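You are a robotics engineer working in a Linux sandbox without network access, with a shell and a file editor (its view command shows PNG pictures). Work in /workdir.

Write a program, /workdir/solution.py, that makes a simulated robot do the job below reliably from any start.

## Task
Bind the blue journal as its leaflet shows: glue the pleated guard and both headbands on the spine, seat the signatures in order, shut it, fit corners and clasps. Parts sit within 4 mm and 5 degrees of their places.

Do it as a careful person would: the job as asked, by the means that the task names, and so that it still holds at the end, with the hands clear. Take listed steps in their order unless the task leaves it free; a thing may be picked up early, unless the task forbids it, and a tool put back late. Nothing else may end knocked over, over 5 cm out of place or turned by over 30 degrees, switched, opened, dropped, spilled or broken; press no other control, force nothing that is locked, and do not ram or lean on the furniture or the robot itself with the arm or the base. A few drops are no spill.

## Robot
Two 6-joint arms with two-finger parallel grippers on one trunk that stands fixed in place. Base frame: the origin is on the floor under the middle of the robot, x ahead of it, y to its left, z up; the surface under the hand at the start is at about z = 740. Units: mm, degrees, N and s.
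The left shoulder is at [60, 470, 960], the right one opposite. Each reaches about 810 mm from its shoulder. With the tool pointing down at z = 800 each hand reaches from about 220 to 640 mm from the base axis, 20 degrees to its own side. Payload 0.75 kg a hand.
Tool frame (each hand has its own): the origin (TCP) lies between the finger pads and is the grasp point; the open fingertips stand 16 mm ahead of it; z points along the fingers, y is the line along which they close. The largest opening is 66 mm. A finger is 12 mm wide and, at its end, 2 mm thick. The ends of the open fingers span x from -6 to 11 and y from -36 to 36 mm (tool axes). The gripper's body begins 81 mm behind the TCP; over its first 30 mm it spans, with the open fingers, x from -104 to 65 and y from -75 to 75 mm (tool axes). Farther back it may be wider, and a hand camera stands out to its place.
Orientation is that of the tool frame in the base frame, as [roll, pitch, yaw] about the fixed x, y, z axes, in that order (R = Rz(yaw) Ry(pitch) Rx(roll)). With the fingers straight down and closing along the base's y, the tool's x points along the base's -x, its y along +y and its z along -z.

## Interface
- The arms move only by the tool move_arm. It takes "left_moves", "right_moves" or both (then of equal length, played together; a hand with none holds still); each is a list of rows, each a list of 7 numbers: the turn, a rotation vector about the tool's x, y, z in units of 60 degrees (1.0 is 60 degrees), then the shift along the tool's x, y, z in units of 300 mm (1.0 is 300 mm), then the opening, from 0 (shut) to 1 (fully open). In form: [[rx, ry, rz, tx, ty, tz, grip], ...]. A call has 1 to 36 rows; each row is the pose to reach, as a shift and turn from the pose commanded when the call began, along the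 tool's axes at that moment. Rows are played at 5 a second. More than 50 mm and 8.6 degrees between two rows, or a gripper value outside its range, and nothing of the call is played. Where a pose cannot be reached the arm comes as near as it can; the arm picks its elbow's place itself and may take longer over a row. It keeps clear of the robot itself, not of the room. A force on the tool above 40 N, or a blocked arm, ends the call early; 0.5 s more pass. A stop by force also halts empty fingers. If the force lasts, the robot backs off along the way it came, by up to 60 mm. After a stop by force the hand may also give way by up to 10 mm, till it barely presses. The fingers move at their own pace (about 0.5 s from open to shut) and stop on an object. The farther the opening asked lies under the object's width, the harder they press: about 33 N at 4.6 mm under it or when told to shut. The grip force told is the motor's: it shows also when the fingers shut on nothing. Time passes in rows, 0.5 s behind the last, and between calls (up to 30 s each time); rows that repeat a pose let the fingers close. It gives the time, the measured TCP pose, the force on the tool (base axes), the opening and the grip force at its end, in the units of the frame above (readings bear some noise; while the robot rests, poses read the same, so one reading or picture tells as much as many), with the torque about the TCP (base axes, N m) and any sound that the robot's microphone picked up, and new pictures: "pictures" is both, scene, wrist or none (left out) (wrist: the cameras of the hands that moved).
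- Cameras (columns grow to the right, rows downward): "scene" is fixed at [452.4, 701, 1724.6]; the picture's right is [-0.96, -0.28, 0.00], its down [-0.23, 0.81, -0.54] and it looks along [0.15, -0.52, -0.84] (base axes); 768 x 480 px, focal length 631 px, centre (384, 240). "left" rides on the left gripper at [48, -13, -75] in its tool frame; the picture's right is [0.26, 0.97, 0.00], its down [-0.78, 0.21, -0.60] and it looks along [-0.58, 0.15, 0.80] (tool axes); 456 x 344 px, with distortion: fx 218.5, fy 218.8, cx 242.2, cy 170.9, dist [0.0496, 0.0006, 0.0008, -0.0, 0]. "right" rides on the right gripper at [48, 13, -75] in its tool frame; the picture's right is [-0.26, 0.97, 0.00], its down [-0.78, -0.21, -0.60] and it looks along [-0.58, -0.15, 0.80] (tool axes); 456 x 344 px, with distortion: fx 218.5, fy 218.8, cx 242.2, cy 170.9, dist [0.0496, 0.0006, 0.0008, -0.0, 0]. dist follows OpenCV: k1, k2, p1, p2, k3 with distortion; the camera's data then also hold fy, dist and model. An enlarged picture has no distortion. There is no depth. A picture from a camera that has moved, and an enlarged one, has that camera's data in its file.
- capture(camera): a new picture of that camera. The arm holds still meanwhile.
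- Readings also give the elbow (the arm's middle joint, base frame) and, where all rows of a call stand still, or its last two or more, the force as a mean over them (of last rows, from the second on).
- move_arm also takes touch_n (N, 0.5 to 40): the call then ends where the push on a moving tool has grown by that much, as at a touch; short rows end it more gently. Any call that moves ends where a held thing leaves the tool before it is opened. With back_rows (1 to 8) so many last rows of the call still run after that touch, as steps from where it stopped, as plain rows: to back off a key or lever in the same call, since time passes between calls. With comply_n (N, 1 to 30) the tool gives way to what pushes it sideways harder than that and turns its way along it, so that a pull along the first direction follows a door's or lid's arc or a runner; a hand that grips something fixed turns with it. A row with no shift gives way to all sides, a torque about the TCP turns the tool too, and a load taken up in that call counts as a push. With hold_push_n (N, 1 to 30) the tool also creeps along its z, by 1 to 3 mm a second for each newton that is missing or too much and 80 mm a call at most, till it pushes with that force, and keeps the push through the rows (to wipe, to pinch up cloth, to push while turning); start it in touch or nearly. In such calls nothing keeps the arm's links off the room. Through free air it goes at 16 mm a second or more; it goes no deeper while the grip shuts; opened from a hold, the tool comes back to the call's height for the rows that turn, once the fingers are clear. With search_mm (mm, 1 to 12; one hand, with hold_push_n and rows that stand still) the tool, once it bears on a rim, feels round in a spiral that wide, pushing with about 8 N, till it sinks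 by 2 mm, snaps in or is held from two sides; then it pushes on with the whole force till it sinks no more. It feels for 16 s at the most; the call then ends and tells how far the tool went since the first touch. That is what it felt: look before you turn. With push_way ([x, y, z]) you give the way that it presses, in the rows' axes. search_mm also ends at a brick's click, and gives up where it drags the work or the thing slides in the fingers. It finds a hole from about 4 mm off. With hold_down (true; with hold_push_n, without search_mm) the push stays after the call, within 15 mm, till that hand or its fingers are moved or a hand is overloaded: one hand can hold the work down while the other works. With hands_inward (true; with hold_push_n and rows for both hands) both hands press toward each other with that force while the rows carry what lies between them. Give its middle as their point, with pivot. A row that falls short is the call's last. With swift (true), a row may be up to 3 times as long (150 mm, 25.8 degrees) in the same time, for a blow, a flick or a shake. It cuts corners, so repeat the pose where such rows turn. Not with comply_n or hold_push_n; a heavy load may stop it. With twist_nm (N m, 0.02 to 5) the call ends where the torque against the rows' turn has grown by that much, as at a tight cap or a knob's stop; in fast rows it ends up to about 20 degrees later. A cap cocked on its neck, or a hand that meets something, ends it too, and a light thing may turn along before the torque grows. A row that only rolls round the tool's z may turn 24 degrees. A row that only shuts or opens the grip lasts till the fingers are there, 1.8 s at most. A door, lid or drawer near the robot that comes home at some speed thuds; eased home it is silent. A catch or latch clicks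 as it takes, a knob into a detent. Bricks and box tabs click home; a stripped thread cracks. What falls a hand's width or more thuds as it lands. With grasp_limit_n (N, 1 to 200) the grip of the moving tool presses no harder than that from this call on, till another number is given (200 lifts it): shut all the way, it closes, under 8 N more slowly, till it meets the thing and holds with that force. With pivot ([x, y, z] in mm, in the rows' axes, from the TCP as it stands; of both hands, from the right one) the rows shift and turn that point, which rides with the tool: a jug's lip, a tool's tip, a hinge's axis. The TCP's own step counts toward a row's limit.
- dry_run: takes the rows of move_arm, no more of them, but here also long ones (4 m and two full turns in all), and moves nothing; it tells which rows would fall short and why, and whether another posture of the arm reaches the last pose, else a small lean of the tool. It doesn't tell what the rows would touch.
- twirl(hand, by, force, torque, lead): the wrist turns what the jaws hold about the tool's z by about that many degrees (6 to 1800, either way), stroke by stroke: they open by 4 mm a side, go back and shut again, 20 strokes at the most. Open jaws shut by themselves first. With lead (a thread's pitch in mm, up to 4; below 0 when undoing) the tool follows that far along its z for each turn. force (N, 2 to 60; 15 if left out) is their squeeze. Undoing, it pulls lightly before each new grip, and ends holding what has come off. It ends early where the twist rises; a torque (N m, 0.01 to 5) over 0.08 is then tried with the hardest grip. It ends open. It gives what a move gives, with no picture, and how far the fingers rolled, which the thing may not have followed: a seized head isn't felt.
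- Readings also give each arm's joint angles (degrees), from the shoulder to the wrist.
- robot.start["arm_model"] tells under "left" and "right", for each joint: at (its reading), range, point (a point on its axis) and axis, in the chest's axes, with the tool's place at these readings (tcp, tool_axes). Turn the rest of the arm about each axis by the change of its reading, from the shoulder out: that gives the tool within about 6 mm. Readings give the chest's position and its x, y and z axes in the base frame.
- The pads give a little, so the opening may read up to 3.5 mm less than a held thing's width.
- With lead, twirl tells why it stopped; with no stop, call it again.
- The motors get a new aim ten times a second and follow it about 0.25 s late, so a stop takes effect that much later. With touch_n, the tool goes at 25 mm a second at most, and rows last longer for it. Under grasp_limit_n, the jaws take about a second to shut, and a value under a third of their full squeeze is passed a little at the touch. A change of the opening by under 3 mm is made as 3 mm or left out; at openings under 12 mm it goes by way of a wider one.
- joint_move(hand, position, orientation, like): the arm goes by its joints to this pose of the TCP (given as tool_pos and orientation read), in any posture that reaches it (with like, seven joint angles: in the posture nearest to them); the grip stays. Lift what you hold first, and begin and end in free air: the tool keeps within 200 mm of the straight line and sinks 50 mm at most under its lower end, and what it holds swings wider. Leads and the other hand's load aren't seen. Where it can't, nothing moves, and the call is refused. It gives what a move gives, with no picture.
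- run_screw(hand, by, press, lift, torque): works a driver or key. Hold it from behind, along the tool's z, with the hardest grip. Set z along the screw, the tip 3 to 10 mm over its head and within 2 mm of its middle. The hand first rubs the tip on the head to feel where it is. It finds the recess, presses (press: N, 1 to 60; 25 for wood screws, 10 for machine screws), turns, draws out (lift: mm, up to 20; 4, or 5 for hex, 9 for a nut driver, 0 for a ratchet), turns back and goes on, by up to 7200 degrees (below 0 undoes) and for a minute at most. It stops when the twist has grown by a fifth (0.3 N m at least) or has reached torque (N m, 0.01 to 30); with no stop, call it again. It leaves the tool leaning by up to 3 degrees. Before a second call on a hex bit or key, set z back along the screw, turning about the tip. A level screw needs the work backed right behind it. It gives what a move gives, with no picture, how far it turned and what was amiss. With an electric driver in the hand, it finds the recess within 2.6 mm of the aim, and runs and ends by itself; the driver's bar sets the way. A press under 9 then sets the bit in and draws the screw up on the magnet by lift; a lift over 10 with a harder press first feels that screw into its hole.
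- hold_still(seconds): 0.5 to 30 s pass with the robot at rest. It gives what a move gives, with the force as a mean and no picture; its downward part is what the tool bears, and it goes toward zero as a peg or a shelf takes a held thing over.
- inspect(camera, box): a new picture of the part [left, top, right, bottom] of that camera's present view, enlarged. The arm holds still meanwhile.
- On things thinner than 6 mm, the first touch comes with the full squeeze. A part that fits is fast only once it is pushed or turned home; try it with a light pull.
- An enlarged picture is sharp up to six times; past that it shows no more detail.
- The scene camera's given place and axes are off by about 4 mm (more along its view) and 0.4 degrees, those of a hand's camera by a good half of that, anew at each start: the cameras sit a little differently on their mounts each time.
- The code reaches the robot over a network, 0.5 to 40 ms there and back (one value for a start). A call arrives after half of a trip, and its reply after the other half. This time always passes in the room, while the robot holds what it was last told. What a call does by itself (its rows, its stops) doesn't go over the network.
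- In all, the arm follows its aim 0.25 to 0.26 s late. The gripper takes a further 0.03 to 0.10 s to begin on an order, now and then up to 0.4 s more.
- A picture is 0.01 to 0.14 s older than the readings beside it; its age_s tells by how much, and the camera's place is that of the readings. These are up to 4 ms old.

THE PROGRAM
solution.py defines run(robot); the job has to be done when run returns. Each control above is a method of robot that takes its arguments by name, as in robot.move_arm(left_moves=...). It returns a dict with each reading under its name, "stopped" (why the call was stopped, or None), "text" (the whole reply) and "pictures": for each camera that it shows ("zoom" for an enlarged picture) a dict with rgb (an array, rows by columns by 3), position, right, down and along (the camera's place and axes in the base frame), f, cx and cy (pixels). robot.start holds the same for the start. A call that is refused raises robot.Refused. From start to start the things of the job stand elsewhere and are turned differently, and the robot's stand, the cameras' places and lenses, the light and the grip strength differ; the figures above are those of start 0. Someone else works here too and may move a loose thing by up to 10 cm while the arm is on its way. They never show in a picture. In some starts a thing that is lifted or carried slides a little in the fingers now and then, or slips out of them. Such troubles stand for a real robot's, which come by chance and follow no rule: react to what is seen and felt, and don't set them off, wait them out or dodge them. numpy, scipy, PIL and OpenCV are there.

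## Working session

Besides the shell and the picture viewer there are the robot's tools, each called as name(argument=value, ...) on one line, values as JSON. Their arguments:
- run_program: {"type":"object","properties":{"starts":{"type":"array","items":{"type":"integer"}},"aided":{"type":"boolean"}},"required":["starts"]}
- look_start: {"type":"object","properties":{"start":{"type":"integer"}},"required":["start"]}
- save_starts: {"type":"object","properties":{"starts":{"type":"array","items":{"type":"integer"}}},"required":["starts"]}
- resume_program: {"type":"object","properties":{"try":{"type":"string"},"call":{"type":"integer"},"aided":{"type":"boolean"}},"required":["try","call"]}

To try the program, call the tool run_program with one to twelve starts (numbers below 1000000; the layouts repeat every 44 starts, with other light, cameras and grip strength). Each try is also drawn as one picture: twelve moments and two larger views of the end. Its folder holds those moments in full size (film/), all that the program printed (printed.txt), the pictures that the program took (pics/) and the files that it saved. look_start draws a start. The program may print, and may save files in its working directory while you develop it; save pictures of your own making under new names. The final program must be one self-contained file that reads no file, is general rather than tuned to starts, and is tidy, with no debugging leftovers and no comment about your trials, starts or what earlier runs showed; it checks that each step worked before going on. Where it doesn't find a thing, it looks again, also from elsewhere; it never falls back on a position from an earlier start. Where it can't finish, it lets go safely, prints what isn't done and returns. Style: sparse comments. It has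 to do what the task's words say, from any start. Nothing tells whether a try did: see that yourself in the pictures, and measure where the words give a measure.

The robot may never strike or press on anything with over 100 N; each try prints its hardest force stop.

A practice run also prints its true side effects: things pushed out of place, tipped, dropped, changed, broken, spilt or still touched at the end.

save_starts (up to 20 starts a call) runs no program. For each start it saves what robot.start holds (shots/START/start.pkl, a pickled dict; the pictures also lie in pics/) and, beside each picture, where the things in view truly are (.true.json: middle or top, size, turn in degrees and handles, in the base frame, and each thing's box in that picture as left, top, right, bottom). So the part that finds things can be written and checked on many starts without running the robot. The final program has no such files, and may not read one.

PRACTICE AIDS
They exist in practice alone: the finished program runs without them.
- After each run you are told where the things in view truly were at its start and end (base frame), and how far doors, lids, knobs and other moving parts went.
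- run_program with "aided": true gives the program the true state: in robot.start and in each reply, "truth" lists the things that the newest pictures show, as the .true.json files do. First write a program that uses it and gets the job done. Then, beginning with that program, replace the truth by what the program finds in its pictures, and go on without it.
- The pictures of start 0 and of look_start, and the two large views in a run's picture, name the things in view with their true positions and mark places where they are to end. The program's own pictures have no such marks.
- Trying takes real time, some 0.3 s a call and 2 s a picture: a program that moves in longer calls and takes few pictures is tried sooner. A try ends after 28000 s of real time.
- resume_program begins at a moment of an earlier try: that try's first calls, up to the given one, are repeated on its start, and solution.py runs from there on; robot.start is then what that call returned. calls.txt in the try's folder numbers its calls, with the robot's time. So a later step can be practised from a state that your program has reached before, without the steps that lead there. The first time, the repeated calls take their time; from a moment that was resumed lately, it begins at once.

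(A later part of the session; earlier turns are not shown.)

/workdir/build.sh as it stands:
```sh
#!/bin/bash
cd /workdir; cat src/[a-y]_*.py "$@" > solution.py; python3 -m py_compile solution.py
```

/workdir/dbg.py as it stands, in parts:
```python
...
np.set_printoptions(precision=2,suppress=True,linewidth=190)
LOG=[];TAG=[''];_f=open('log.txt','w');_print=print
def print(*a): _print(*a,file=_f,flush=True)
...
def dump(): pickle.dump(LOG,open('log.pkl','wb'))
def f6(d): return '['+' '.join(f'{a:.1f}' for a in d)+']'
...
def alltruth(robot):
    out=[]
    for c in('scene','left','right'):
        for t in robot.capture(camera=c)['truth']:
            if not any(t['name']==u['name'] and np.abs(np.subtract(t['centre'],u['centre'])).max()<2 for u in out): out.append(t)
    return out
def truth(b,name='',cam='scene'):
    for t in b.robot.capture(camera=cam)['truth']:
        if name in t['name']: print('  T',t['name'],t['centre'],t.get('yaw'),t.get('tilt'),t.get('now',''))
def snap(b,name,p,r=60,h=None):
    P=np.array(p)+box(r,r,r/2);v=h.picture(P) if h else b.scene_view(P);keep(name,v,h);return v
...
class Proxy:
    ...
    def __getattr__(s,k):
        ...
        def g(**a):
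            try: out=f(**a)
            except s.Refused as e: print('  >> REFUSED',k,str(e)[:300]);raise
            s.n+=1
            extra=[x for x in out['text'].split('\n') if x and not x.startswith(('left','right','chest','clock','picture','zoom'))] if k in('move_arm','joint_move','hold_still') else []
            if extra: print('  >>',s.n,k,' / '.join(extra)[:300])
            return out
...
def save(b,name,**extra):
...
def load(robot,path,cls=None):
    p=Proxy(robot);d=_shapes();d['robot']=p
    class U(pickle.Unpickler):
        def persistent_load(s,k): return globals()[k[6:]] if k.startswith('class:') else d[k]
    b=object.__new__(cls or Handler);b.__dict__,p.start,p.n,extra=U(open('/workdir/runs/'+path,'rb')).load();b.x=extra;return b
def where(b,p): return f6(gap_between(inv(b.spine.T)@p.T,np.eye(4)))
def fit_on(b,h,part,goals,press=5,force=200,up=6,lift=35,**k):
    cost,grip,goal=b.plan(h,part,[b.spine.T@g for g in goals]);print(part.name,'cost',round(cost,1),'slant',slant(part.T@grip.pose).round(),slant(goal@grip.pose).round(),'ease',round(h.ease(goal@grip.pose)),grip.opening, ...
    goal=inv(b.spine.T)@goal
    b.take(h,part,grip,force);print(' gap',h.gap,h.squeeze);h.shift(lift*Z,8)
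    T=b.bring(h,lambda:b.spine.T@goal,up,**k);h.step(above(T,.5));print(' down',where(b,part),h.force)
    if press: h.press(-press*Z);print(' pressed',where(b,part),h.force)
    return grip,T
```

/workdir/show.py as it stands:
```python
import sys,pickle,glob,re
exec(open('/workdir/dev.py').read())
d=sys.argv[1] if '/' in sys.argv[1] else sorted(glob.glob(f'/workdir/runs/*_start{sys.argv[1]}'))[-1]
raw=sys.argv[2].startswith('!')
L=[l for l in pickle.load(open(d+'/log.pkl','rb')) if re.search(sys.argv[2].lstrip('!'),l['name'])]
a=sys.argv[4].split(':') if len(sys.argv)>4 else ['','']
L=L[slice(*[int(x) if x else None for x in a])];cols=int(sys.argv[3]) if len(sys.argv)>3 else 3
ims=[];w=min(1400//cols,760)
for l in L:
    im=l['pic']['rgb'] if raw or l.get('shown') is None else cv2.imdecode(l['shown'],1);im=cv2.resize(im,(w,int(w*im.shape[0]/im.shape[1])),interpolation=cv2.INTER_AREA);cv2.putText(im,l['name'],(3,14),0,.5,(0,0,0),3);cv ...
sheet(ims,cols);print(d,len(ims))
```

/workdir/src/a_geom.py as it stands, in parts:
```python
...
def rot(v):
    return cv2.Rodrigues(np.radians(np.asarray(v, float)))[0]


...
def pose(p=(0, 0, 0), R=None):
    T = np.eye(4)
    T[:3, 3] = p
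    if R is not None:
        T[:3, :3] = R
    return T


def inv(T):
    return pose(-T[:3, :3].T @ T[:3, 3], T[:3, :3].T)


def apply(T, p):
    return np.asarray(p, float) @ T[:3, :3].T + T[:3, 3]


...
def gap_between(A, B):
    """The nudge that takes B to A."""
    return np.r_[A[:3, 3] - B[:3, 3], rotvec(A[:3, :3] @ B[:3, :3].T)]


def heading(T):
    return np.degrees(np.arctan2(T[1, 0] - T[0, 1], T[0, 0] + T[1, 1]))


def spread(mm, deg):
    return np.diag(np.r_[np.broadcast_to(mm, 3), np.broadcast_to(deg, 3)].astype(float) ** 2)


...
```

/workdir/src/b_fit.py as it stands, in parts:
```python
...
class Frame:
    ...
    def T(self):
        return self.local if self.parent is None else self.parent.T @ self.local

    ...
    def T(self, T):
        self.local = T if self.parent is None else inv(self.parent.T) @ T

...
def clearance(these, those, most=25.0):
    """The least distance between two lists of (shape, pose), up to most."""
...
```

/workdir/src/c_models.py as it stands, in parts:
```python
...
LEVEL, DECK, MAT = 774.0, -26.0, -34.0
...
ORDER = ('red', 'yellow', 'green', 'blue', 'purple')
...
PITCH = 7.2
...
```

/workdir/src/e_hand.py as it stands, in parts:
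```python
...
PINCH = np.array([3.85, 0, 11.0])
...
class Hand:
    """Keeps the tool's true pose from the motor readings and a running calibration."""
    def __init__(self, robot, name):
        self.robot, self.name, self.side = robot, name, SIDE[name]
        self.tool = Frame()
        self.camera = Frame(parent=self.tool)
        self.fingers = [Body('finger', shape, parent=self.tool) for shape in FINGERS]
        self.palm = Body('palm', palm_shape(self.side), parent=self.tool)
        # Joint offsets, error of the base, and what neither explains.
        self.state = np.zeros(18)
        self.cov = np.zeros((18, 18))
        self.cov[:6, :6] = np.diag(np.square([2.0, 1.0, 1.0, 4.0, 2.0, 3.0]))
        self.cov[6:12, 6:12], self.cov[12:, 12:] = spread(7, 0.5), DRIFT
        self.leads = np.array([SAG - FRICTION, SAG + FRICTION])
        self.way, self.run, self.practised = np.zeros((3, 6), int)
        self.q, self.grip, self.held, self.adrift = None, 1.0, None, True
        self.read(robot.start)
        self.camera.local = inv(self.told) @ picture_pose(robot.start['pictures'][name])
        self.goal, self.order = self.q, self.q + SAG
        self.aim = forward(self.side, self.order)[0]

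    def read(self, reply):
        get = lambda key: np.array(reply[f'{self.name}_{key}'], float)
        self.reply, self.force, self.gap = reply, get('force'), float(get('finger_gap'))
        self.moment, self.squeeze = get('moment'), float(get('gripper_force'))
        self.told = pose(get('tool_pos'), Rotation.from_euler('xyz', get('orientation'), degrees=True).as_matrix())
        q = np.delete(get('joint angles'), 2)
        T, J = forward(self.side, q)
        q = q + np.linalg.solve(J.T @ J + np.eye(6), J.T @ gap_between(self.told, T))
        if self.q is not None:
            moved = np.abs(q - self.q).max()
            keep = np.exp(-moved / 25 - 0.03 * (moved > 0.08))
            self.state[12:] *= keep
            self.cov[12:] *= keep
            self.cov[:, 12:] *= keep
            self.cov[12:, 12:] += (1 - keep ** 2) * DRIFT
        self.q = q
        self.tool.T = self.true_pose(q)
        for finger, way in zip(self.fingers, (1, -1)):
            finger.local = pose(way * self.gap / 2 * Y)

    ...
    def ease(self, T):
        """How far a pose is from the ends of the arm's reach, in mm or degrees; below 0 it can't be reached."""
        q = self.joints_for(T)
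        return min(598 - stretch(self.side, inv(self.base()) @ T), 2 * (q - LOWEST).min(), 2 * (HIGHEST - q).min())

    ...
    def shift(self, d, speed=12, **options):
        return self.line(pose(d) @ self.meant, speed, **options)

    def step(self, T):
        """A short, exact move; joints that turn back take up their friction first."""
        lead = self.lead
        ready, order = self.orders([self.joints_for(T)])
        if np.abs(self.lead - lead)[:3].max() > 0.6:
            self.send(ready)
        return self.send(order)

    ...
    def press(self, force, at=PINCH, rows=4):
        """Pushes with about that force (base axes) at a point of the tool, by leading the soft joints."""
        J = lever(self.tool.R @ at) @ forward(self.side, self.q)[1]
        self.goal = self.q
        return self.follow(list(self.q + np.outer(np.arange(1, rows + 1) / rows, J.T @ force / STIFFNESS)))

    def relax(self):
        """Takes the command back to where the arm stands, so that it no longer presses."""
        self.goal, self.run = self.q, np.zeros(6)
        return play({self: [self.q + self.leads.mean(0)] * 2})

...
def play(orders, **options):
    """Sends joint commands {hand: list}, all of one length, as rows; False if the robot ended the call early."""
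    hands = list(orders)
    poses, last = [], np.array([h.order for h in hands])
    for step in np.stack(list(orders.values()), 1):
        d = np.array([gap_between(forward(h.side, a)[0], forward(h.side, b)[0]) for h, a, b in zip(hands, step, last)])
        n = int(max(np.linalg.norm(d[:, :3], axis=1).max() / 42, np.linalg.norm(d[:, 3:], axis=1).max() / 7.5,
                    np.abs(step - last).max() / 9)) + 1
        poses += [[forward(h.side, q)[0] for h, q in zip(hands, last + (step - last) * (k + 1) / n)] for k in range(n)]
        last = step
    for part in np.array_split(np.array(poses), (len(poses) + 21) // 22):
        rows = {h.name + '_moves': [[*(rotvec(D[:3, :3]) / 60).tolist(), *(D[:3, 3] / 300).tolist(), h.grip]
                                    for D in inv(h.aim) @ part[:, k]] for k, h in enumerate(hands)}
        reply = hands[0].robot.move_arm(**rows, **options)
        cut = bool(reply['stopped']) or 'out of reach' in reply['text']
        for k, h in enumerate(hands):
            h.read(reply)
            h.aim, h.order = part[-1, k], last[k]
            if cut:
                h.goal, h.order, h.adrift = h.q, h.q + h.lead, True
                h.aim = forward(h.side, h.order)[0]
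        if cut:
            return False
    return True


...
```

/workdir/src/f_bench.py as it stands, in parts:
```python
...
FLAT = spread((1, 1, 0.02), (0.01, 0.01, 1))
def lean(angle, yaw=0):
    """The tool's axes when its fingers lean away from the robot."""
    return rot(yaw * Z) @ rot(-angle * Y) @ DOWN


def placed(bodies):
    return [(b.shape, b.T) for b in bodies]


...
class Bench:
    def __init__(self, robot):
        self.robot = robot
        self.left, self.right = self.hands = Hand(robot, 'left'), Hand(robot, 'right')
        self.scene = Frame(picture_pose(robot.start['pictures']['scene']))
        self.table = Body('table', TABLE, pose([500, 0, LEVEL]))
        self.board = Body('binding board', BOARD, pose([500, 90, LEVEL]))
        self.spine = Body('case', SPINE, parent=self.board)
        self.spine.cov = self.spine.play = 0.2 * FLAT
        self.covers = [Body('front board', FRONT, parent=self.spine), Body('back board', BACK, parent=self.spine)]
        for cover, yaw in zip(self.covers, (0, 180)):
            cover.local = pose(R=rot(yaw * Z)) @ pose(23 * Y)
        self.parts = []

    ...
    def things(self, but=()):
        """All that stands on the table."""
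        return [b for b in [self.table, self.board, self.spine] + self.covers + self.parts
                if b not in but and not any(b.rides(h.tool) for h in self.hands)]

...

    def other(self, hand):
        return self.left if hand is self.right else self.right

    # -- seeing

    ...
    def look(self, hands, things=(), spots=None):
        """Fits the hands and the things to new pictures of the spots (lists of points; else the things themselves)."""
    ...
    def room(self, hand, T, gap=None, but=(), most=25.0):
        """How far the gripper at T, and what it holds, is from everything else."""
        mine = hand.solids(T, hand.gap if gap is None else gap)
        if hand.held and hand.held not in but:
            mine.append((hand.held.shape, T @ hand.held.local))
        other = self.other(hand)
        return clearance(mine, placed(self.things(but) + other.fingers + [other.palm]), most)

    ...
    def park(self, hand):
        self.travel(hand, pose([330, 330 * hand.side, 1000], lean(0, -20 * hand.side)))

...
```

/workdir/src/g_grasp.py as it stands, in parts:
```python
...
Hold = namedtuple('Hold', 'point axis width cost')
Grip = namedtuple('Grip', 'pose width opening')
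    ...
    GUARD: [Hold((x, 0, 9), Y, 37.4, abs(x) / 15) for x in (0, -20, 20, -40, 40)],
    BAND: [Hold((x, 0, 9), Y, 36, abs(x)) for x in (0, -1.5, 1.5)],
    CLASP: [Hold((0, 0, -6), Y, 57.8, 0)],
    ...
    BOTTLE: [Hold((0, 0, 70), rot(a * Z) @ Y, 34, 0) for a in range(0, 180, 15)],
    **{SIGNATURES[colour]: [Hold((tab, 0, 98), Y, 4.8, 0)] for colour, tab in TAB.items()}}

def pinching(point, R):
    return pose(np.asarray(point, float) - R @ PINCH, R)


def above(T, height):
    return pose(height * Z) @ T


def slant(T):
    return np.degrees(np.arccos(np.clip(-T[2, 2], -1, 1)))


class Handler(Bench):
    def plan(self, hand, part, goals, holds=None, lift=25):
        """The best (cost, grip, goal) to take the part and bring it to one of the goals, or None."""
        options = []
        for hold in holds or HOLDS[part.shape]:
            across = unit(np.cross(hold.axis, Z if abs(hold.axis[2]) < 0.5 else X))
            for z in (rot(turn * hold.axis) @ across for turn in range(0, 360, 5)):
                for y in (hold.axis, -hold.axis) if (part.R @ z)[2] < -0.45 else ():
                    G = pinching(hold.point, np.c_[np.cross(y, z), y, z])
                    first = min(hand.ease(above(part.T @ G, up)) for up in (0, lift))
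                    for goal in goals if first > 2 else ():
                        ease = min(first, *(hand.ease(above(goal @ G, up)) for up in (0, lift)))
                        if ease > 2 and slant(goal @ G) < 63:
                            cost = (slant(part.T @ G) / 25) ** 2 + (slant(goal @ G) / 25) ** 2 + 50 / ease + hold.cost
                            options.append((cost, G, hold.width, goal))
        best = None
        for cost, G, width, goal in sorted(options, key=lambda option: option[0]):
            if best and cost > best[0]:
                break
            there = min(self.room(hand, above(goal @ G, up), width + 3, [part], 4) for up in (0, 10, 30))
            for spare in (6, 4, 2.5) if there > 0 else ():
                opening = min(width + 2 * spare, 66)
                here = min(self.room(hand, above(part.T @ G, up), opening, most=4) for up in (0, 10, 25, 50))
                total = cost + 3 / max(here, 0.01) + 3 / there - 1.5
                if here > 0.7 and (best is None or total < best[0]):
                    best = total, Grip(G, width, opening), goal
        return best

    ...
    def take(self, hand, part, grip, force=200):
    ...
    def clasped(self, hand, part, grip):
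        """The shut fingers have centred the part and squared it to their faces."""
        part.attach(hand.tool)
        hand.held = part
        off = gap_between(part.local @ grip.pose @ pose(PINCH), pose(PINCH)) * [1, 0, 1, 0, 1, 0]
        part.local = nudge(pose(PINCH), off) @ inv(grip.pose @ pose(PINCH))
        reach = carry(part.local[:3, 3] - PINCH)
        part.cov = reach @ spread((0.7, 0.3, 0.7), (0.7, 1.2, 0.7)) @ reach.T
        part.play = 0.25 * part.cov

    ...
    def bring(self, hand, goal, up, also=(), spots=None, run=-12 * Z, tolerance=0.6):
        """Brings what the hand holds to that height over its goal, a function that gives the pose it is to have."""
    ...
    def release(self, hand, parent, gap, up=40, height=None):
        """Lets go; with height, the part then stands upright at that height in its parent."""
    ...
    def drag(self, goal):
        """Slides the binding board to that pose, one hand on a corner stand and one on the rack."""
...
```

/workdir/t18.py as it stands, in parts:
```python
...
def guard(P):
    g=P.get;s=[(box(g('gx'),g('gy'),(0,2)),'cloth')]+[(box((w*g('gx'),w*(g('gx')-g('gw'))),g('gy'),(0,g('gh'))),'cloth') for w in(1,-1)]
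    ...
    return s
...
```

View /workdir/v/m.png

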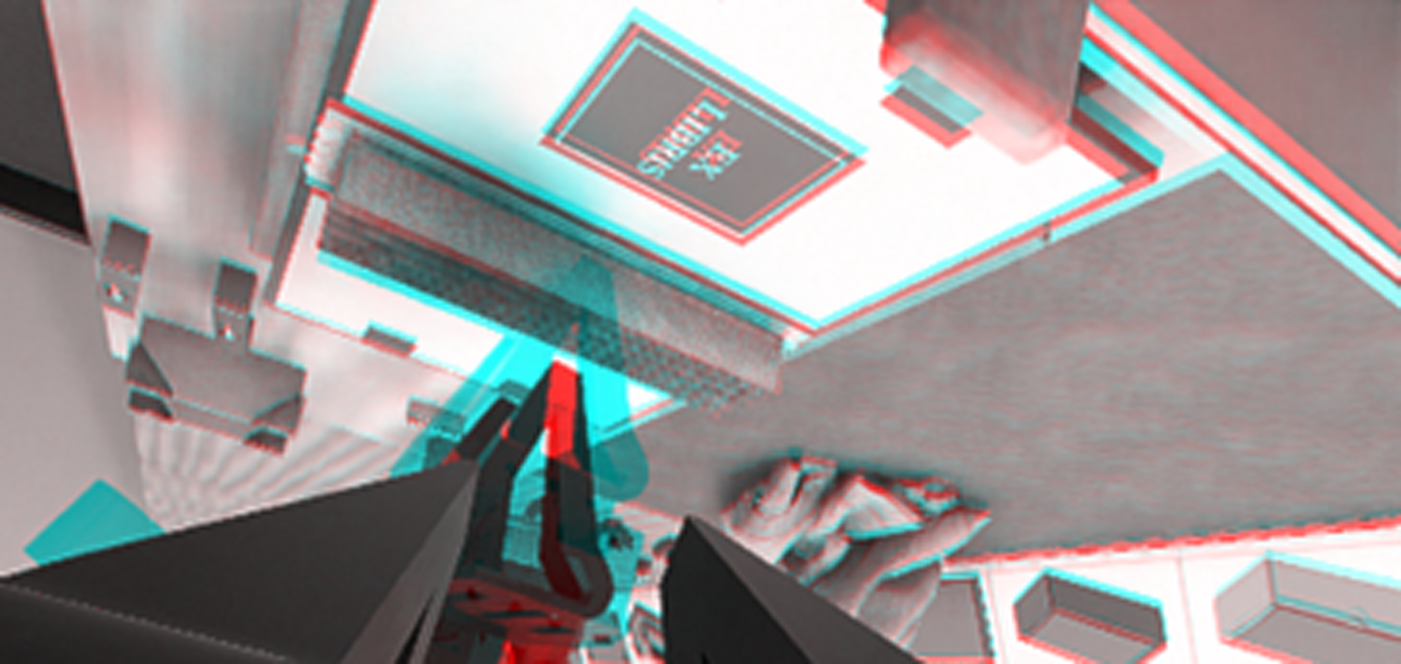

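```bash
cd /workdir && python3 - <<'E'
import re
s=open('src/e_hand.py').read()
s=s.replace("""        self.q, self.grip, self.held, self.adrift = None, 1.0, None, True
        self.read(robot.start)""","""        self.q, self.grip, self.held, self.adrift, self.mate = None, 1.0, None, True, None
        self.update(robot.start)""")
s=s.replace("""    def read(self, reply):
        get =""","""    def read(self, reply):
        self.update(reply)
        self.mate.update(reply)

    def update(self, reply):
        get =""")
s=s.replace("""        for k, h in enumerate(hands):
            h.read(reply)
""","""        hands[0].read(reply)
        for k, h in enumerate(hands):
""")
open('src/e_hand.py','w').write(s)
s=open('src/f_bench.py').read()
s=s.replace("""Hand(robot, 'right')
""","""Hand(robot, 'right')
        self.left.mate, self.right.mate = self.right, self.left
""")
s=s.replace("""    def other(self, hand):
        return self.left if hand is self.right else self.right

""","")
s=s.replace("""        other = self.other(hand)
        return clearance(mine, placed(self.things(but) + other.fingers + [other.palm]), most)""","""        return clearance(mine, placed(self.things(but) + hand.mate.fingers + [hand.mate.palm]), most)""")
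open('src/f_bench.py','w').write(s)
s=open('src/g_grasp.py').read()
s=s.replace("self.other(hand)","hand.mate")
open('src/g_grasp.py','w').write(s)
s=open('dbg.py').read()
s=s.replace("""            if extra: print""","""            if 'left_tool_pos' in out:
                for h in('left','right'):
                    p=np.array(out[h+'_tool_pos']);o=s.__dict__.get('p'+h);s.__dict__['p'+h]=p
                    if o is not None and a.get('hand')!=h and h+'_moves' not in a and np.abs(p-o).max()>.35: print('  >> idle',h,'moved',f6(p-o),s.n,k,[x for x in a if 'moves' not in x])
            if extra: print""")
s=s.replace("b.x=extra;return b","b.x=extra;b.left.mate,b.right.mate=b.right,b.left;b.left.read(robot.start) if 'left_tool_pos' in robot.start else 0;return b")
open('dbg.py','w').write(s)
E
cat > t25.py <<'E'
exec(open('dev.py').read());exec(open('dbg.py').read().replace("open('log.txt','w')","sys.stdout"))
class R: start={};Refused=Exception
b=load(R(),'023_start7/ck_guard.pkl');l,r=b.hands
for band in b.bands:
  print('band',band.p,heading(band.T))
  for x in(81.3,-81.3):
    goals=[b.spine.T@pose(x*X),b.spine.T@pose(x*X,rot(180*Z))]
    print(x,b.plan(r,band,goals))
    for ang in range(0,50,5):
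        G=pinching((0,0,9),lean(ang));T=goals[0]@G
        print('  ',ang,round(r.ease(T)),round(r.ease(above(T,25))),[round(b.room(r,above(T,u),39,[band],4),1) for u in(0,10,30)])
  break
print(where(b,b.guard),b.spine.p)
E
python3 t25.py
```

```text
band [ 525.69 -416.76  748.  ] -109.88345118329548
81.3 None
   0 -34 -36 [np.float64(-0.8), np.float64(0.7), 4]
   5 -21 -23 [np.float64(-1.1), np.float64(0.6), 4]
   10 -15 -11 [np.float64(-1.3), np.float64(0.4), 4]
   15 5 4 [np.float64(-1.4), np.float64(0.1), 4]
   20 14 16 [np.float64(-1.4), np.float64(-0.2), 4]
   25 20 25 [np.float64(-1.5), np.float64(-0.5), 4]
   30 24 29 [np.float64(-1.5), np.float64(-0.9), 4]
   35 27 32 [np.float64(-1.5), np.float64(-0.9), 4]
   40 28 34 [np.float64(-1.4), np.float64(-0.8), 4]
   45 29 34 [np.float64(-1.5), np.float64(-0.8), 4]
-81.3 (np.float64(7.867817184164565), Grip(pose=array([[-0.98,  0.  , -0.17,  7.2 ],
       [ 0.  ,  1.  ,  0.  ,  0.  ],
       [ 0.17,  0.  , -0.98, 19.16],
       [ 0.  ,  0.  ,  0.  ,  1.  ]]), width=36, opening=48), array([[ -1.  ,  -0.  ,  -0.  , 371.82],
       [  0.  ,  -1.  ,   0.  , -46.2 ],
       [ -0.  ,   0.  ,   1.  , 774.13],
       [  0.  ,   0.  ,   0.  ,   1.  ]]))
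   0 44 49 [np.float64(-0.3), np.float64(-0.3), 4]
   5 48 53 [np.float64(-0.3), np.float64(-0.4), 4]
   10 51 56 [np.float64(-0.5), np.float64(-0.5), 4]
   15 54 59 [np.float64(-0.5), np.float64(-0.5), 4]
   20 55 61 [np.float64(-0.5), np.float64(-0.4), 4]
   25 56 61 [np.float64(-0.5), np.float64(-0.3), 4]
   30 54 59 [np.float64(-0.5), np.float64(-0.2), 4]
   35 54 58 [np.float64(-0.5), np.float64(-0.1), 4]
   40 55 59 [np.float64(-0.5), np.float64(-0.1), 4]
   45 53 59 [np.float64(-0.5), np.float64(-0.2), 4]
[-0.6 -2.2 0.0 -0.0 -0.0 -0.8] [453.12 -46.42 774.15]
```

```bash
cd /workdir && python3 - <<'E'
s=open('src/g_grasp.py').read()
s=s.replace("BAND: [Hold((x, 0, 9), Y, 36, abs(x)) for x in (0, -1.5, 1.5)],","BAND: [Hold((x, 0, 10), Y, 36, abs(x) / 2) for x in (0, -1.5, 1.5, -3, 3)],")
s=s.replace("[Hold((tab, 0, 98), Y, 4.8, 0)] for","[Hold((tab + x, 0, 98), Y, 4.8, abs(x) / 4) for x in (0, -3, 3)] for")
open('src/g_grasp.py','w').write(s)
E
cat > e.py <<'E'
def run(robot):
  try:
    b=load(robot,'023_start7/ck_glued.pkl');l,r=b.hands;robot=b.robot
    TAG[0]='guard';grip,T=fit_on(b,r,b.guard,[pose(),pose(R=rot(180*Z))],6);r.read(robot.hold_still(seconds=3));r.relax();b.release(r,b.spine,44,height=0);b.look([r,l],[b.guard,b.spine]);print(where(b,b.guard),'clock',r.reply['clock']);truth(b,'guard');truth(b,'case');save(b,'guard')
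    for band,x in zip(b.bands,(81.5,-81.5)):
        x+=b.guard.local[0,3]*.7
        TAG[0]='band';grip,T=fit_on(b,r,band,[pose(x*X),pose(x*X,rot(180*Z))],5,up=21,also=[b.guard]);r.read(robot.hold_still(seconds=3));r.relax();b.release(r,b.spine,44,height=0);b.look([r,l],[band,b.spine]);print(where(b,band),'clock',r.reply['clock'])
    b.park(r);truth(b,'band');truth(b,'case');snap(b,'done',b.spine.p,70,l);save(b,'bands')
  finally: dump()
E
./build.sh dbg.py e.py
```

```text
(no output)
```

resume_program(try="023_start7", call=172, aided=true)

```text
start 7: the program ran to its end; ended at 404 s after 158 calls; force stops 0; side effects: none; picture: runs/024_start7/film.png
truly, at the start (base frame, mm): pleated guard middle [527.0, -120.0, 757.0], turned -88.0 degrees; striped headband middle [575.0, -311.0, 756.0], turned 160.0 degrees; striped headband middle [530.0, -205.0, 756.0], turned -174.0 degrees; red tabbed signature middle [492.0, 339.0, 800.0], turned -90.0 degrees; yellow tabbed signature middle [492.0, 263.0, 800.0], turned -90.0 degrees; green tabbed signature middle [492.0, 415.0, 800.0], turned -90.0 degrees; blue tabbed signature middle [492.0, 301.0, 800.0], turned -90.0 degrees; purple tabbed signature middle [492.0, 377.0, 800.0], turned -90.0 degrees; brass corner middle [442.0, -220.0, 776.0], turned -90.0 degrees; brass corner middle [373.0, -220.0, 776.0], turned 90.0 degrees; brass corner middle [442.0, -280.0, 776.0], turned -90.0 degrees; brass corner middle [373.0, -280.0, 776.0], turned 90.0 degrees; brass clasp middle [407.0, -135.0, 760.0], turned -86.0 degrees; brass clasp middle [357.0, -135.0, 760.0], turned -95.0 degrees; case front board middle [502.0, 144.0, 772.0], turned to -0.0 degrees (shut 90.0, open 0.0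); blue journal case middle [502.0, 65.0, 772.0], turned -90.0 degrees
truly, at the end (base frame, mm): pleated guard middle [450.0, -43.0, 784.0], turned -90.0 degrees; striped headband middle [532.0, -41.0, 782.0], turned 91.0 degrees; striped headband middle [369.0, -40.0, 782.0], turned -90.0 degrees; red tabbed signature middle [441.0, 234.0, 800.0], turned -90.0 degrees; yellow tabbed signature middle [442.0, 158.0, 800.0], turned -90.0 degrees; green tabbed signature middle [441.0, 310.0, 800.0], turned -90.0 degrees; blue tabbed signature middle [442.0, 196.0, 800.0], turned -90.0 degrees; purple tabbed signature middle [441.0, 269.0, 800.0], turned -90.0 degrees; brass corner middle [392.0, -325.0, 776.0], turned -90.0 degrees; brass corner middle [323.0, -326.0, 776.0], turned 90.0 degrees; brass corner middle [392.0, -385.0, 776.0], turned -90.0 degrees; brass corner middle [323.0, -386.0, 776.0], turned 90.0 degrees; brass clasp middle [358.0, -241.0, 760.0], turned -86.0 degrees; brass clasp middle [308.0, -241.0, 760.0], turned -95.0 degrees; case front board middle [450.0, 38.0, 772.0], turned to -0.0 degrees (shut 90.0, open 0.0); nozzle glue bottle middle [518.0, -375.0, 813.0], turned -90.0 degrees
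truly, parts that move: case front board turns from 90 (shut) to 0 (open) degrees: -0 at the start, -0 to -0 on the way, -0 at the end; case back board turns from 90 (shut) to 0 (open) degrees: -0 at the start, -0 to -0 on the way, -0 at the end
```

```bash
cd /workdir && ./lg 7 . 230
```

```text
guard cost 2.0 slant 5.0 5.0 ease 29 49.4 [0. 0. 9.]
  look1 guard 0.76 | tool [-0.2 -0.7 0.1 0.1 -0.3 -0.3] | guard 0.78 [0.7 -0.2 -0.1 0.0 -0.0 -0.3]
  look3 guard 0.75 | tool [0.5 -0.2 0.1 0.2 -0.0 -0.1] | guard 0.75 [-0.2 -0.1 -0.1 -0.0 -0.0 -0.0]
  take miss=[0.1 -0.3 -0.5 0.0 0.2 -0.3] end=[0.3 -0.4 -0.3 -0.1 0.2 0.1] up=8
 gap 36.7 33.1
  >> idle right moved [0.1 0.1 1.1] 194 move_arm []
  >> idle left moved [-0.2 0.1 -0.5] 195 move_arm []
  look7 guard 0.82 | tool [-0.1 -1.6 0.3 0.2 0.1 0.1] | tool [0.9 -2.0 1.5 -0.2 -0.3 -0.1] | guard 0.77 [-0.9 -0.1 -0.6 0.2 0.3 -0.1] | case 0.88 [-0.4 -0.7 0.0 0.0 0.0 -0.1]
  look11 guard 0.76 | tool [-0.1 -0.4 -0.6 0.1 0.0 -0.0] | tool [0.1 -0.2 -0.3 0.0 0.0 -0.0] | guard 0.65 [-0.9 0.1 1.3 -2.1 0.1 -0.5] | case 0.86 [0.1 -0.3 0.0 0.0 0.0 0.0]
  bring miss=[0.3 0.2 0.9 0.0 -0.0 0.1]
 down [-0.2 0.1 1.3 0.0 -0.0 -0.1] [1.  0.7 2.5]
 pressed [-1.7 -1.5 -1.4 -0.3 0.4 -0.1] [-1.2 -1.1  8.3]
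  look17 guard 0.81 | tool [0.0 -0.2 0.5 -0.1 -0.0 -0.0] | tool [-0.2 -0.1 -0.0 -0.0 -0.1 -0.0] | guard 0.71 [0.9 0.1 0.0 -0.0 0.0 -0.1] | case 0.82 [0.1 0.2 0.0 0.0 0.0 -0.0]
[-0.8 -1.4 0.0 -0.0 0.0 -0.1] clock 276.9
  T pleated guard [452.0, -42.0, 784.0] -90.0 2 
  T blue journal case [452.0, -40.0, 772.0] -90.0 0 
CHECKPOINT guard call 223
headband cost 15.5 slant 30.0 30.0 ease 23 48 [-3.  0. 10.]
  loc 18 right 0.61 [-0.8 0.9 -0.2 0.1 0.0 0.0]
  look19 band 0.63 | tool [-0.4 2.4 -0.4 -0.7 0.5 -0.2] | headband 0.64 [-0.2 0.0 0.0 0.1 -0.0 0.2]
  look21 band 0.58 | tool [0.6 1.5 -0.4 -1.1 0.3 -0.0] | headband 0.57 [-0.0 0.2 0.0 0.1 -0.0 -0.2]
  take miss=[-0.2 0.0 -0.4 -0.1 0.1 -0.3] end=[0.1 0.5 -0.3 -0.2 -0.1 -0.1] up=40
 gap 34.7 33.1
  >> idle right moved [-0.2 -0.2 0.5] 242 move_arm []
  >> idle left moved [0.9 -0.3 0.7] 243 move_arm []
  >> idle left moved [0.7 0.1 0.0] 244 move_arm []
  look25 band 0.78 | tool [-0.4 -2.5 0.6 -0.2 -0.3 -0.4] | tool [1.0 -0.7 -0.1 -0.1 -0.3 -0.1] | headband 0.74 [-1.7 -0.2 0.2 0.2 -6.1 -0.1] | case 0.79 [0.3 -0.2 0.0 0.0 0.0 0.1] | guard 0.71 [1.0 -0.5 0.0 0.0 -0.0 -0.3]
  look29 band 0.76 | tool [-0.2 -0.8 0.7 0.0 -0.0 -0.0] | tool [0.6 -0.5 -0.8 -0.1 -0.0 -0.1] | headband 0.76 [-0.1 0.0 -0.0 -0.1 -0.8 -0.0] | case 0.76 [0.1 0.2 0.0 0.0 0.0 -0.0] | guard 0.66 [-0.0 -0.3 -0.0 0.0 0.0 0.0]
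  bring miss=[-0.0 -0.3 -0.5 0.0 -0.0 0.0]
 down [82.4 1.2 5.0 0.6 0.1 -179.6] [1.2 1.4 3.8]
 pressed [82.1 0.7 4.5 -0.3 0.5 -179.5] [ 0.8 -1.7  9.9]
  >> idle right moved [-0.5 -0.3 -0.2] 268 hold_still ['seconds']
  look35 band 0.75 | tool [-0.1 -0.4 0.2 -0.0 0.3 -0.1] | tool [0.2 -0.1 -0.0 0.1 0.1 0.0] | headband 0.61 [0.3 -0.1 -0.0 -0.0 -0.0 0.0] | case 0.75 [-1.6 0.0 0.0 0.0 -0.0 -0.3]
[81.9 0.1 -0.0 0.0 -0.0 -179.5] clock 340.6
headband cost 3.0 slant 10.0 10.0 ease 53 48 [-3.  0. 10.]
  look37 band 0.66 | tool [0.1 0.6 -0.7 -0.0 -0.1 -0.2] | headband 0.59 [0.3 -0.4 0.0 0.0 0.0 0.0]
  look39 band 0.64 | tool [0.1 0.4 -0.3 -0.0 -0.2 0.0] | headband 0.57 [0.1 0.2 0.0 0.0 0.0 0.1]
  take miss=[-0.1 0.3 -0.8 0.1 -0.0 -0.2] end=[0.5 0.1 0.6 -0.0 -0.2 -0.4] up=8
 gap 34.7 33.3
  >> idle right moved [0.5 0.3 0.9] 295 move_arm []
  >> idle left moved [-0.4 0.2 0.0] 296 move_arm []
  look43 band 0.75 | tool [-1.7 -0.4 -1.3 0.5 -0.5 0.1] | tool [-0.5 -0.1 -0.7 -0.1 -0.1 0.1] | headband 0.67 [0.3 0.1 -0.8 -0.4 -1.0 0.2] | case 0.76 [-0.9 0.6 0.0 0.0 0.0 0.2] | guard 0.66 [0.3 -0.2 0.0 0.0 0.0 -0.1]
  look47 band 0.71 | tool [-0.5 0.1 -0.5 0.3 -0.3 0.0] | tool [-0.0 -0.0 0.2 0.0 0.1 -0.0] | headband 0.57 [0.3 0.3 -0.3 -1.0 0.6 -0.7] | case 0.73 [-0.0 0.3 0.0 -0.0 0.0 0.0] | guard 0.61 [-0.6 0.3 0.0 0.0 0.0 -0.0]
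  >> idle left moved [-0.6 0.1 0.3] 308 move_arm []
  bring miss=[0.1 0.1 0.2 0.1 -0.0 -0.0]
 down [-81.3 -0.2 0.7 -0.1 0.1 0.0] [0.1 0.3 2.7]
 pressed [-81.4 -0.2 0.5 -0.1 0.3 0.2] [ 2.5  4.1 11.3]
  look53 band 0.75 | tool [0.9 0.5 0.2 0.3 1.1 0.1] | tool [-0.4 0.2 0.1 -0.0 -0.1 0.0] | headband 0.60 [0.7 1.4 -0.1 0.0 -0.0 -0.2] | case 0.75 [-0.3 -0.5 0.0 0.0 -0.0 -0.0]
[-80.7 0.9 -0.1 0.0 -0.0 -0.0] clock 393.5
  >> idle left moved [-0.4 0.2 0.5] 326 move_arm []
  T striped headband [532.0, -41.0, 782.0] 91.0 0 
  T striped headband [369.0, -40.0, 782.0] -90.0 1 
  T case front board [450.0, 38.0, 772.0] None None -0.0
CHECKPOINT bands call 330
```

```bash
cd /workdir
python3 - <<'E'
s=open('src/g_grasp.py').read()
s=s.replace("BAND: [Hold((x, 0, 10), Y, 36, abs(x) / 2) for x in (0, -1.5, 1.5, -3, 3)],","BAND: [Hold((x, 0, z), Y, 36, abs(x) / 2 + (z - 10) / 3) for x in (0, -1.5, 1.5, -3, 3) for z in (10, 13, 15)],")
s=s.replace("there = min(self.room(hand, above(goal @ G, up), width + 3, [part], 4) for up in (0, 10, 30))","there = min(self.room(hand, above(goal @ G, up), width + more, [part], 4) for up in (0, 10, 30) for more in (-1, 4))")
s=s.replace("""part.cov = reach @ spread((0.7, 0.3, 0.7), (0.7, 1.2, 0.7)) @ reach.T
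        part.play = 0.25 * part.cov""","""part.cov = reach @ spread((0.8, 0.25, 0.8), (0.3, 2, 0.4)) @ reach.T
        part.play = reach @ spread((0.3, 0.05, 0.3), (0.05, 0.6, 0.05)) @ reach.T""")
open('src/g_grasp.py','w').write(s)
E
cat > e.py <<'E'
def run(robot):
  try:
    b=load(robot,'024_start7/ck_bands.pkl');l,r=b.hands;robot=b.robot
    for band,G in zip(b.bands,(pinching((-3,0,15),rot(180*Z)@lean(20)),pinching((-2,0,13),lean(0)))):
        TAG[0]='bond';b.take(r,band,Grip(G,36,46));print(r.gap,r.force)
        r.shift(10*Z,3);print(r.force)
        for t in alltruth(robot):
            if 'band' in t['name'] or 'case' in t['name'] or 'guard' in t['name']: print('  T',t['name'],t['centre'],t.get('yaw'),t.get('tilt'),t.get('now',''))
        snap(b,'lift',b.spine.p,70,l)
        r.shift(-10*Z,3);b.release(r,b.spine,44,height=0);b.spine.cov=9*FLAT;b.look([r,l],[b.spine])
  finally: dump()
E
./build.sh dbg.py e.py
```

```text
(no output)
```

resume_program(try="024_start7", call=330, aided=true)

```text
start 7: the program ran to its end; ended at 454 s after 54 calls; force stops 0; side effects: none; picture: runs/025_start7/film.png
truly, at the start (base frame, mm): pleated guard middle [527.0, -120.0, 757.0], turned -88.0 degrees; striped headband middle [575.0, -311.0, 756.0], turned 160.0 degrees; striped headband middle [530.0, -205.0, 756.0], turned -174.0 degrees; red tabbed signature middle [492.0, 339.0, 800.0], turned -90.0 degrees; yellow tabbed signature middle [492.0, 263.0, 800.0], turned -90.0 degrees; green tabbed signature middle [492.0, 415.0, 800.0], turned -90.0 degrees; blue tabbed signature middle [492.0, 301.0, 800.0], turned -90.0 degrees; purple tabbed signature middle [492.0, 377.0, 800.0], turned -90.0 degrees; brass corner middle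 [442.0, -220.0, 776.0], turned -90.0 degrees; brass corner middle [373.0, -220.0, 776.0], turned 90.0 degrees; brass corner middle [442.0, -280.0, 776.0], turned -90.0 degrees; brass corner middle [373.0, -280.0, 776.0], turned 90.0 degrees; brass clasp middle [407.0, -135.0, 760.0], turned -86.0 degrees; brass clasp middle [357.0, -135.0, 760.0], turned -95.0 degrees; case front board middle [502.0, 144.0, 772.0], turned to -0.0 degrees (shut 90.0, open 0.0); blue journal case middle [502.0, 65.0, 772.0], turned -90.0 degrees
truly, at the end (base frame, mm): pleated guard middle [449.0, -42.0, 784.0], turned -90.0 degrees; striped headband middle [532.0, -41.0, 782.0], turned 91.0 degrees; striped headband middle [368.0, -39.0, 782.0], turned -91.0 degrees; red tabbed signature middle [441.0, 234.0, 800.0], turned -90.0 degrees; yellow tabbed signature middle [442.0, 158.0, 800.0], turned -90.0 degrees; green tabbed signature middle [441.0, 310.0, 800.0], turned -90.0 degrees; blue tabbed signature middle [442.0, 196.0, 800.0], turned -90.0 degrees; purple tabbed signature middle [441.0, 269.0, 800.0], turned -90.0 degrees; brass corner middle [392.0, -325.0, 776.0], turned -90.0 degrees; brass corner middle [323.0, -326.0, 776.0], turned 90.0 degrees; brass corner middle [392.0, -385.0, 776.0], turned -90.0 degrees; brass corner middle [323.0, -386.0, 776.0], turned 90.0 degrees; brass clasp middle [358.0, -240.0, 760.0], turned -86.0 degrees; brass clasp middle [308.0, -241.0, 760.0], turned -95.0 degrees; blue journal case middle [449.0, -40.0, 772.0], turned -90.0 degrees; binding board middle [432.0, -40.0, 767.0], turned -90.0 degrees
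truly, parts that move: case front board turns from 90 (shut) to 0 (open) degrees: -0 at the start, -4.9 to 0.1 on the way, -4.9 at the end; case back board turns from 90 (shut) to 0 (open) degrees: -0 at the start, -4.7 to 0.4 on the way, -4.7 at the end
```

```bash
cd /workdir && ./lg 7 '^[^ ]|  T|stop' 230
```

```text
34.7 [-2.2 -2.4  4.7]
[ 7.7  8.4 -4.4]
  T pleated guard [450.0, -42.0, 791.0] -90.0 2 
  T striped headband [532.0, -41.0, 788.0] 91.0 0 
  T striped headband [369.0, -40.0, 789.0] -90.0 1 
  T blue journal case [450.0, -40.0, 779.0] -90.0 0 
  T case back board [450.0, -119.0, 774.0] None None -4.7
  T case front board [450.0, 38.0, 774.0] None None -4.9
37.1 [-0.6 -2.   3.7]
[ 0.7  0.2 -3.9]
  T pleated guard [449.0, -42.0, 793.0] -91.0 1 
  T striped headband [531.0, -41.0, 790.0] 91.0 0 
  T striped headband [368.0, -39.0, 791.0] -91.0 1 
  T blue journal case [449.0, -41.0, 780.0] -90.0 0 
```

```bash
cd /workdir
cat > e.py <<'E'
def T_(b,*keys):
    for t in alltruth(b.robot):
        if any(k in t['name'] for k in keys): print('  T',t['name'],t['centre'],t.get('yaw'),t.get('tilt'),t.get('now',''))
def seat(b,k):
    l,r=b.hands;sig=b.sig[ORDER[k]];g=b.guard
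    if abs(heading(g.local))>90: g.local=g.local@pose(R=rot(180*Z))
    way=1 if b.spine.local[0,3]<0 else -1
    slot=lambda x=0,z=2,tilt=0:g.T@pose([way*(73+x),PITCH*(2-k),z],rot(way*tilt*Y))@pose(-way*73*X)
    cost,grip,goal=b.plan(l,sig,[slot()],lift=45);print(sig.name,'cost',round(cost,1),'slant',slant(goal@grip.pose).round(),'ease',round(l.ease(goal@grip.pose)),grip.opening,apply(grip.pose,PINCH))
    b.take(l,sig,grip);print(' gap',l.gap,l.squeeze);l.shift(35*Z,6)
    rel=lambda:f6(gap_between(inv(slot())@sig.T,np.eye(4)))
    b.bring(l,lambda:slot(-3.5,9.5,3.5),14,also=[g],run=np.array([0,5.,-6]))
    for a in((-3.5,9.5,3.5),(1,9.5,3.5),(1,6,0),(.5,2,0)):
        l.step(slot(*a)@inv(sig.local));print('  step',a,rel(),l.force)
    b.look([l,r],[sig,b.spine]);print(rel())
    l.press(-4*Z);print('  pressed',rel(),l.force);l.relax();T_(b,ORDER[k])
    b.release(l,g,11,40);sig.cov=spread(1,(3,1,1));b.look([l,r],[sig,b.spine]);print(rel(),l.reply['clock']);T_(b,'signature','journal')
def run(robot):
  try:
    b=load(robot,'024_start7/ck_bands.pkl');l,r=b.hands;robot=b.robot
    TAG[0]='drag';b.drag(pose([445,25,LEVEL]));b.park(r);print(b.board.p);T_(b,'signature','journal');save(b,'dragged')
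    for k in range(2): TAG[0]=ORDER[k];seat(b,k)
    save(b,'two')
  finally: dump()
E
./build.sh dbg.py e.py
```

```text
(no output)
```

resume_program(try="024_start7", call=330, aided=true)

```text
start 7: the program ran to its end; ended at 566 s after 159 calls; force stops 0; side effects: none; picture: runs/026_start7/film.png
truly, at the start (base frame, mm): pleated guard middle [527.0, -120.0, 757.0], turned -88.0 degrees; striped headband middle [575.0, -311.0, 756.0], turned 160.0 degrees; striped headband middle [530.0, -205.0, 756.0], turned -174.0 degrees; red tabbed signature middle [492.0, 339.0, 800.0], turned -90.0 degrees; yellow tabbed signature middle [492.0, 263.0, 800.0], turned -90.0 degrees; green tabbed signature middle [492.0, 415.0, 800.0], turned -90.0 degrees; blue tabbed signature middle [492.0, 301.0, 800.0], turned -90.0 degrees; purple tabbed signature middle [492.0, 377.0, 800.0], turned -90.0 degrees; brass corner middle [442.0, -220.0, 776.0], turned -90.0 degrees; brass corner middle [373.0, -220.0, 776.0], turned 90.0 degrees; brass corner middle [442.0, -280.0, 776.0], turned -90.0 degrees; brass corner middle [373.0, -280.0, 776.0], turned 90.0 degrees; brass clasp middle [407.0, -135.0, 760.0], turned -86.0 degrees; brass clasp middle [357.0, -135.0, 760.0], turned -95.0 degrees; case front board middle [502.0, 144.0, 772.0], turned to -0.0 degrees (shut 90.0, open 0.0); blue journal case middle [502.0, 65.0, 772.0], turned -90.0 degrees
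truly, at the end (base frame, mm): pleated guard middle [446.0, 7.0, 784.0], turned -88.0 degrees; striped headband middle [529.0, 12.0, 782.0], turned 93.0 degrees; striped headband middle [366.0, 6.0, 782.0], turned -88.0 degrees; red tabbed signature middle [447.0, 18.0, 831.0], turned -88.0 degrees; yellow tabbed signature middle [442.0, 86.0, 776.0], turned -78.0 degrees; green tabbed signature middle [436.0, 378.0, 800.0], turned -90.0 degrees; blue tabbed signature middle [436.0, 264.0, 800.0], turned -90.0 degrees; purple tabbed signature middle [436.0, 337.0, 800.0], turned -90.0 degrees; brass corner middle [385.0, -258.0, 776.0], turned -90.0 degrees; brass corner middle [316.0, -258.0, 776.0], turned 90.0 degrees; brass corner middle [385.0, -318.0, 776.0], turned -90.0 degrees; brass corner middle [316.0, -318.0, 776.0], turned 90.0 degrees; brass clasp middle [350.0, -173.0, 760.0], turned -86.0 degrees; brass clasp middle [300.0, -173.0, 760.0], turned -95.0 degrees; blue journal case middle [447.0, 8.0, 772.0], turned -87.0 degrees; case front board middle [443.0, 87.0, 772.0], turned to 0.0 degrees (shut 90.0, open 0.0)
truly, parts that move: case front board turns from 90 (shut) to 0 (open) degrees: -0 at the start, -0.1 to 0.1 on the way, 0 at the end; case back board turns from 90 (shut) to 0 (open) degrees: -0 at the start, -0 to -0 on the way, -0 at the end
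```

```bash
cd /workdir && ./lg 7 . 230 | grep -v idle; tail -5 runs/026_start7/printed.txt | cut -c1-200
```

```text
  look0 drag 0.64 | tool [0.0 1.1 0.1 0.2 0.0 0.0]
  look2 drag 0.78 | tool [1.1 0.8 -0.4 -0.0 0.2 -0.0]
  look3 drag 0.72 | tool [-0.0 0.2 0.4 -0.2 0.1 -0.0]
  look5 drag 0.66 | tool [0.1 -0.1 0.1 0.1 0.1 -0.3]
[444.92  26.26 774.  ]
  T red tabbed signature [436.0, 302.0, 800.0] -90.0 0 
  T yellow tabbed signature [436.0, 226.0, 800.0] -90.0 0 
  T green tabbed signature [436.0, 378.0, 800.0] -90.0 0 
  T blue tabbed signature [436.0, 264.0, 800.0] -90.0 0 
  T purple tabbed signature [436.0, 337.0, 800.0] -90.0 4 
  T blue journal case [443.0, 27.0, 772.0] -90.0 0 
CHECKPOINT dragged call 369
red cost 1.3 slant 10.0 ease 59 16.8 [-48.   0.  98.]
  look7 red 0.66 | tool [-0.4 -0.3 0.1 -0.1 -0.0 -0.1] | red 0.68 [0.3 0.9 -0.0 0.2 0.0 0.4]
  look9 red 0.73 | tool [0.1 -0.3 0.5 0.1 0.1 -0.1] | red 0.77 [-0.2 0.2 0.0 0.3 0.0 -0.2]
  take miss=[-0.7 -0.2 -0.6 -0.1 0.2 -0.0] end=[-0.4 -0.7 0.2 -0.2 0.2 -0.1] up=8
 gap 3.9 33.0
  look13 red 0.83 | tool [0.1 0.4 1.0 -0.3 -0.1 0.3] | tool [-0.8 0.2 0.7 0.3 -0.5 0.3] | red 0.78 [-0.2 -0.3 0.7 0.5 0.0 0.8] | case 0.85 [0.3 0.5 0.0 0.0 0.0 0.0] | guard 0.75 [-0.2 -0.1 0.0 0.0 -0.0 0.2]
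  look17 red 0.8 | tool [-0.0 0.1 0.4 -0.0 0.0 -0.0] | tool [-0.7 -0.5 -0.7 0.2 -0.1 -0.1] | red 0.76 [0.6 -0.0 0.1 0.0 0.4 0.1] | case 0.83 [0.0 -0.1 0.0 0.0 0.0 -0.0] | guard 0.71 [0.1 -0.4 0.0 -0.0 0.0 0.7]
  bring miss=[-0.2 0.0 0.0 -0.3 -0.1 0.3]
  step (-3.5, 9.5, 3.5) [-1.9 -0.6 14.9 -0.3 3.2 0.1] [ 1.1 -2.   2.9]
  step (1, 9.5, 3.5) [0.1 -0.3 12.3 0.1 3.3 -0.3] [-5.6  7.8 -0.1]
  step (1, 6, 0) [1.0 -0.1 4.0 0.2 0.2 -0.2] [ 5.9 -9.9 -0.6]
  step (0.5, 2, 0) [0.4 -1.8 1.4 -0.1 -0.2 -0.4] [ 0.7 -0.9  8. ]
  look23 red 0.8 | tool [-0.1 0.6 0.5 -0.0 -0.0 0.1] | tool [-0.1 -0.0 0.3 -0.1 -0.0 -0.0] | red 0.74 [-0.1 -0.4 0.0 0.2 -0.1 0.0] | case 0.82 [0.8 -0.8 -0.0 0.0 0.0 0.8]
[-0.4 -0.1 1.8 0.0 -0.2 -1.2]
  pressed [-0.7 0.5 1.6 -0.0 0.1 -1.0] [ 3.7 -2.9 10.4]
  T red tabbed signature [444.0, 38.0, 831.0] -89.0 1 
  look29 red 0.8 | tool [-0.3 -0.7 1.0 0.1 -0.0 -0.0] | tool [0.1 0.1 0.1 0.0 0.0 -0.0] | red 0.76 [0.8 0.0 0.1 2.1 -0.4 -0.1] | case 0.80 [-0.0 -0.6 -0.0 -0.0 0.0 0.2]
[-0.0 1.0 1.7 2.2 -0.3 -1.1] 512.8
  T red tabbed signature [444.0, 36.0, 831.0] -89.0 2 
  T yellow tabbed signature [436.0, 226.0, 800.0] -90.0 0 
  T green tabbed signature [436.0, 378.0, 800.0] -90.0 0 
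  T blue tabbed signature [436.0, 264.0, 800.0] -90.0 0 
  T purple tabbed signature [436.0, 337.0, 800.0] -90.0 4 
  T blue journal case [444.0, 25.0, 772.0] -89.0 0 
yellow cost 5.4 slant 5.0 ease 28 16.8 [-24.   0.  98.]
  look31 yellow 0.74 | tool [0.4 0.3 -0.5 -0.0 0.2 -0.1] | yellow 0.64 [0.6 -1.4 -0.0 -1.0 0.0 0.3]
  look33 yellow 0.72 | tool [0.2 0.2 -0.3 -0.2 0.1 -0.1] | yellow 0.58 [0.0 0.5 -0.0 0.0 0.0 -0.1]
  take miss=[-0.2 0.1 -0.5 0.1 0.2 -0.0] end=[0.3 -0.6 0.5 -0.0 0.2 -0.1] up=8
 gap 3.9 33.2
  look37 yellow 0.79 | tool [-0.8 -0.2 0.5 -0.0 -0.2 0.2] | tool [-0.2 0.5 2.3 0.0 -0.0 -0.1] | yellow 0.68 [-0.4 -1.1 0.5 0.7 -0.3 0.7] | case 0.81 [-0.1 -0.6 0.0 0.0 0.0 0.5] | guard 0.69 [0.3 -0.2 -0.0 0.0 0.0 -0.3]
  loc 38 left 0.38 [0.3 4.1 1.5 -0.2 0.0 0.1]
  bring miss=[0.3 0.3 0.3 -0.1 -0.0 0.2]
  step (-3.5, 9.5, 3.5) [-3.8 0.5 9.5 -0.2 3.7 0.2] [ 1.4 -2.2  2.2]
  step (1, 9.5, 3.5) [0.6 -0.3 12.3 -0.4 3.6 0.3] [-7.6  9.9 -1.3]
  step (1, 6, 0) [1.0 -0.2 4.2 -0.0 0.0 0.1] [  7.  -10.8   0. ]
  step (0.5, 2, 0) [0.9 -0.1 0.9 -0.1 -0.1 0.2] [  8.  -10.7  -0.3]
  loc 39 left 0.46 [-3.1 4.0 -7.4 1.3 0.6 -1.1]
  loc 39 right 0.43 [-0.6 0.2 -0.3 0.0 0.0 -0.1]
[-3.2 6.0 -6.8 1.2 0.5 -0.9]
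  pressed [-1.0 1.1 -2.4 -0.1 0.4 0.3] [-0.9  3.5  4. ]
  T yellow tabbed signature [444.0, 30.0, 827.0] -88.0 1 
  loc 40 left 0.42 [-2.4 3.4 -7.1 1.5 0.4 -0.7]
[-1.6 1.7 -2.3 0.0 0.5 0.3] 564.5
  T red tabbed signature [447.0, 18.0, 831.0] -88.0 4 
  T yellow tabbed signature [442.0, 86.0, 776.0] -78.0 90 
  T green tabbed signature [436.0, 378.0, 800.0] -90.0 0 
  T blue tabbed signature [436.0, 264.0, 800.0] -90.0 0 
  T purple tabbed signature [436.0, 337.0, 800.0] -90.0 4 
  T blue journal case [447.0, 8.0, 772.0] -87.0 0 
CHECKPOINT two call 489
```

```bash
cd /workdir && python3 show.py 7 '^(14|15|17|34|35|36|37|38|39):' 3
```

```text
/workdir/runs/026_start7 9
```

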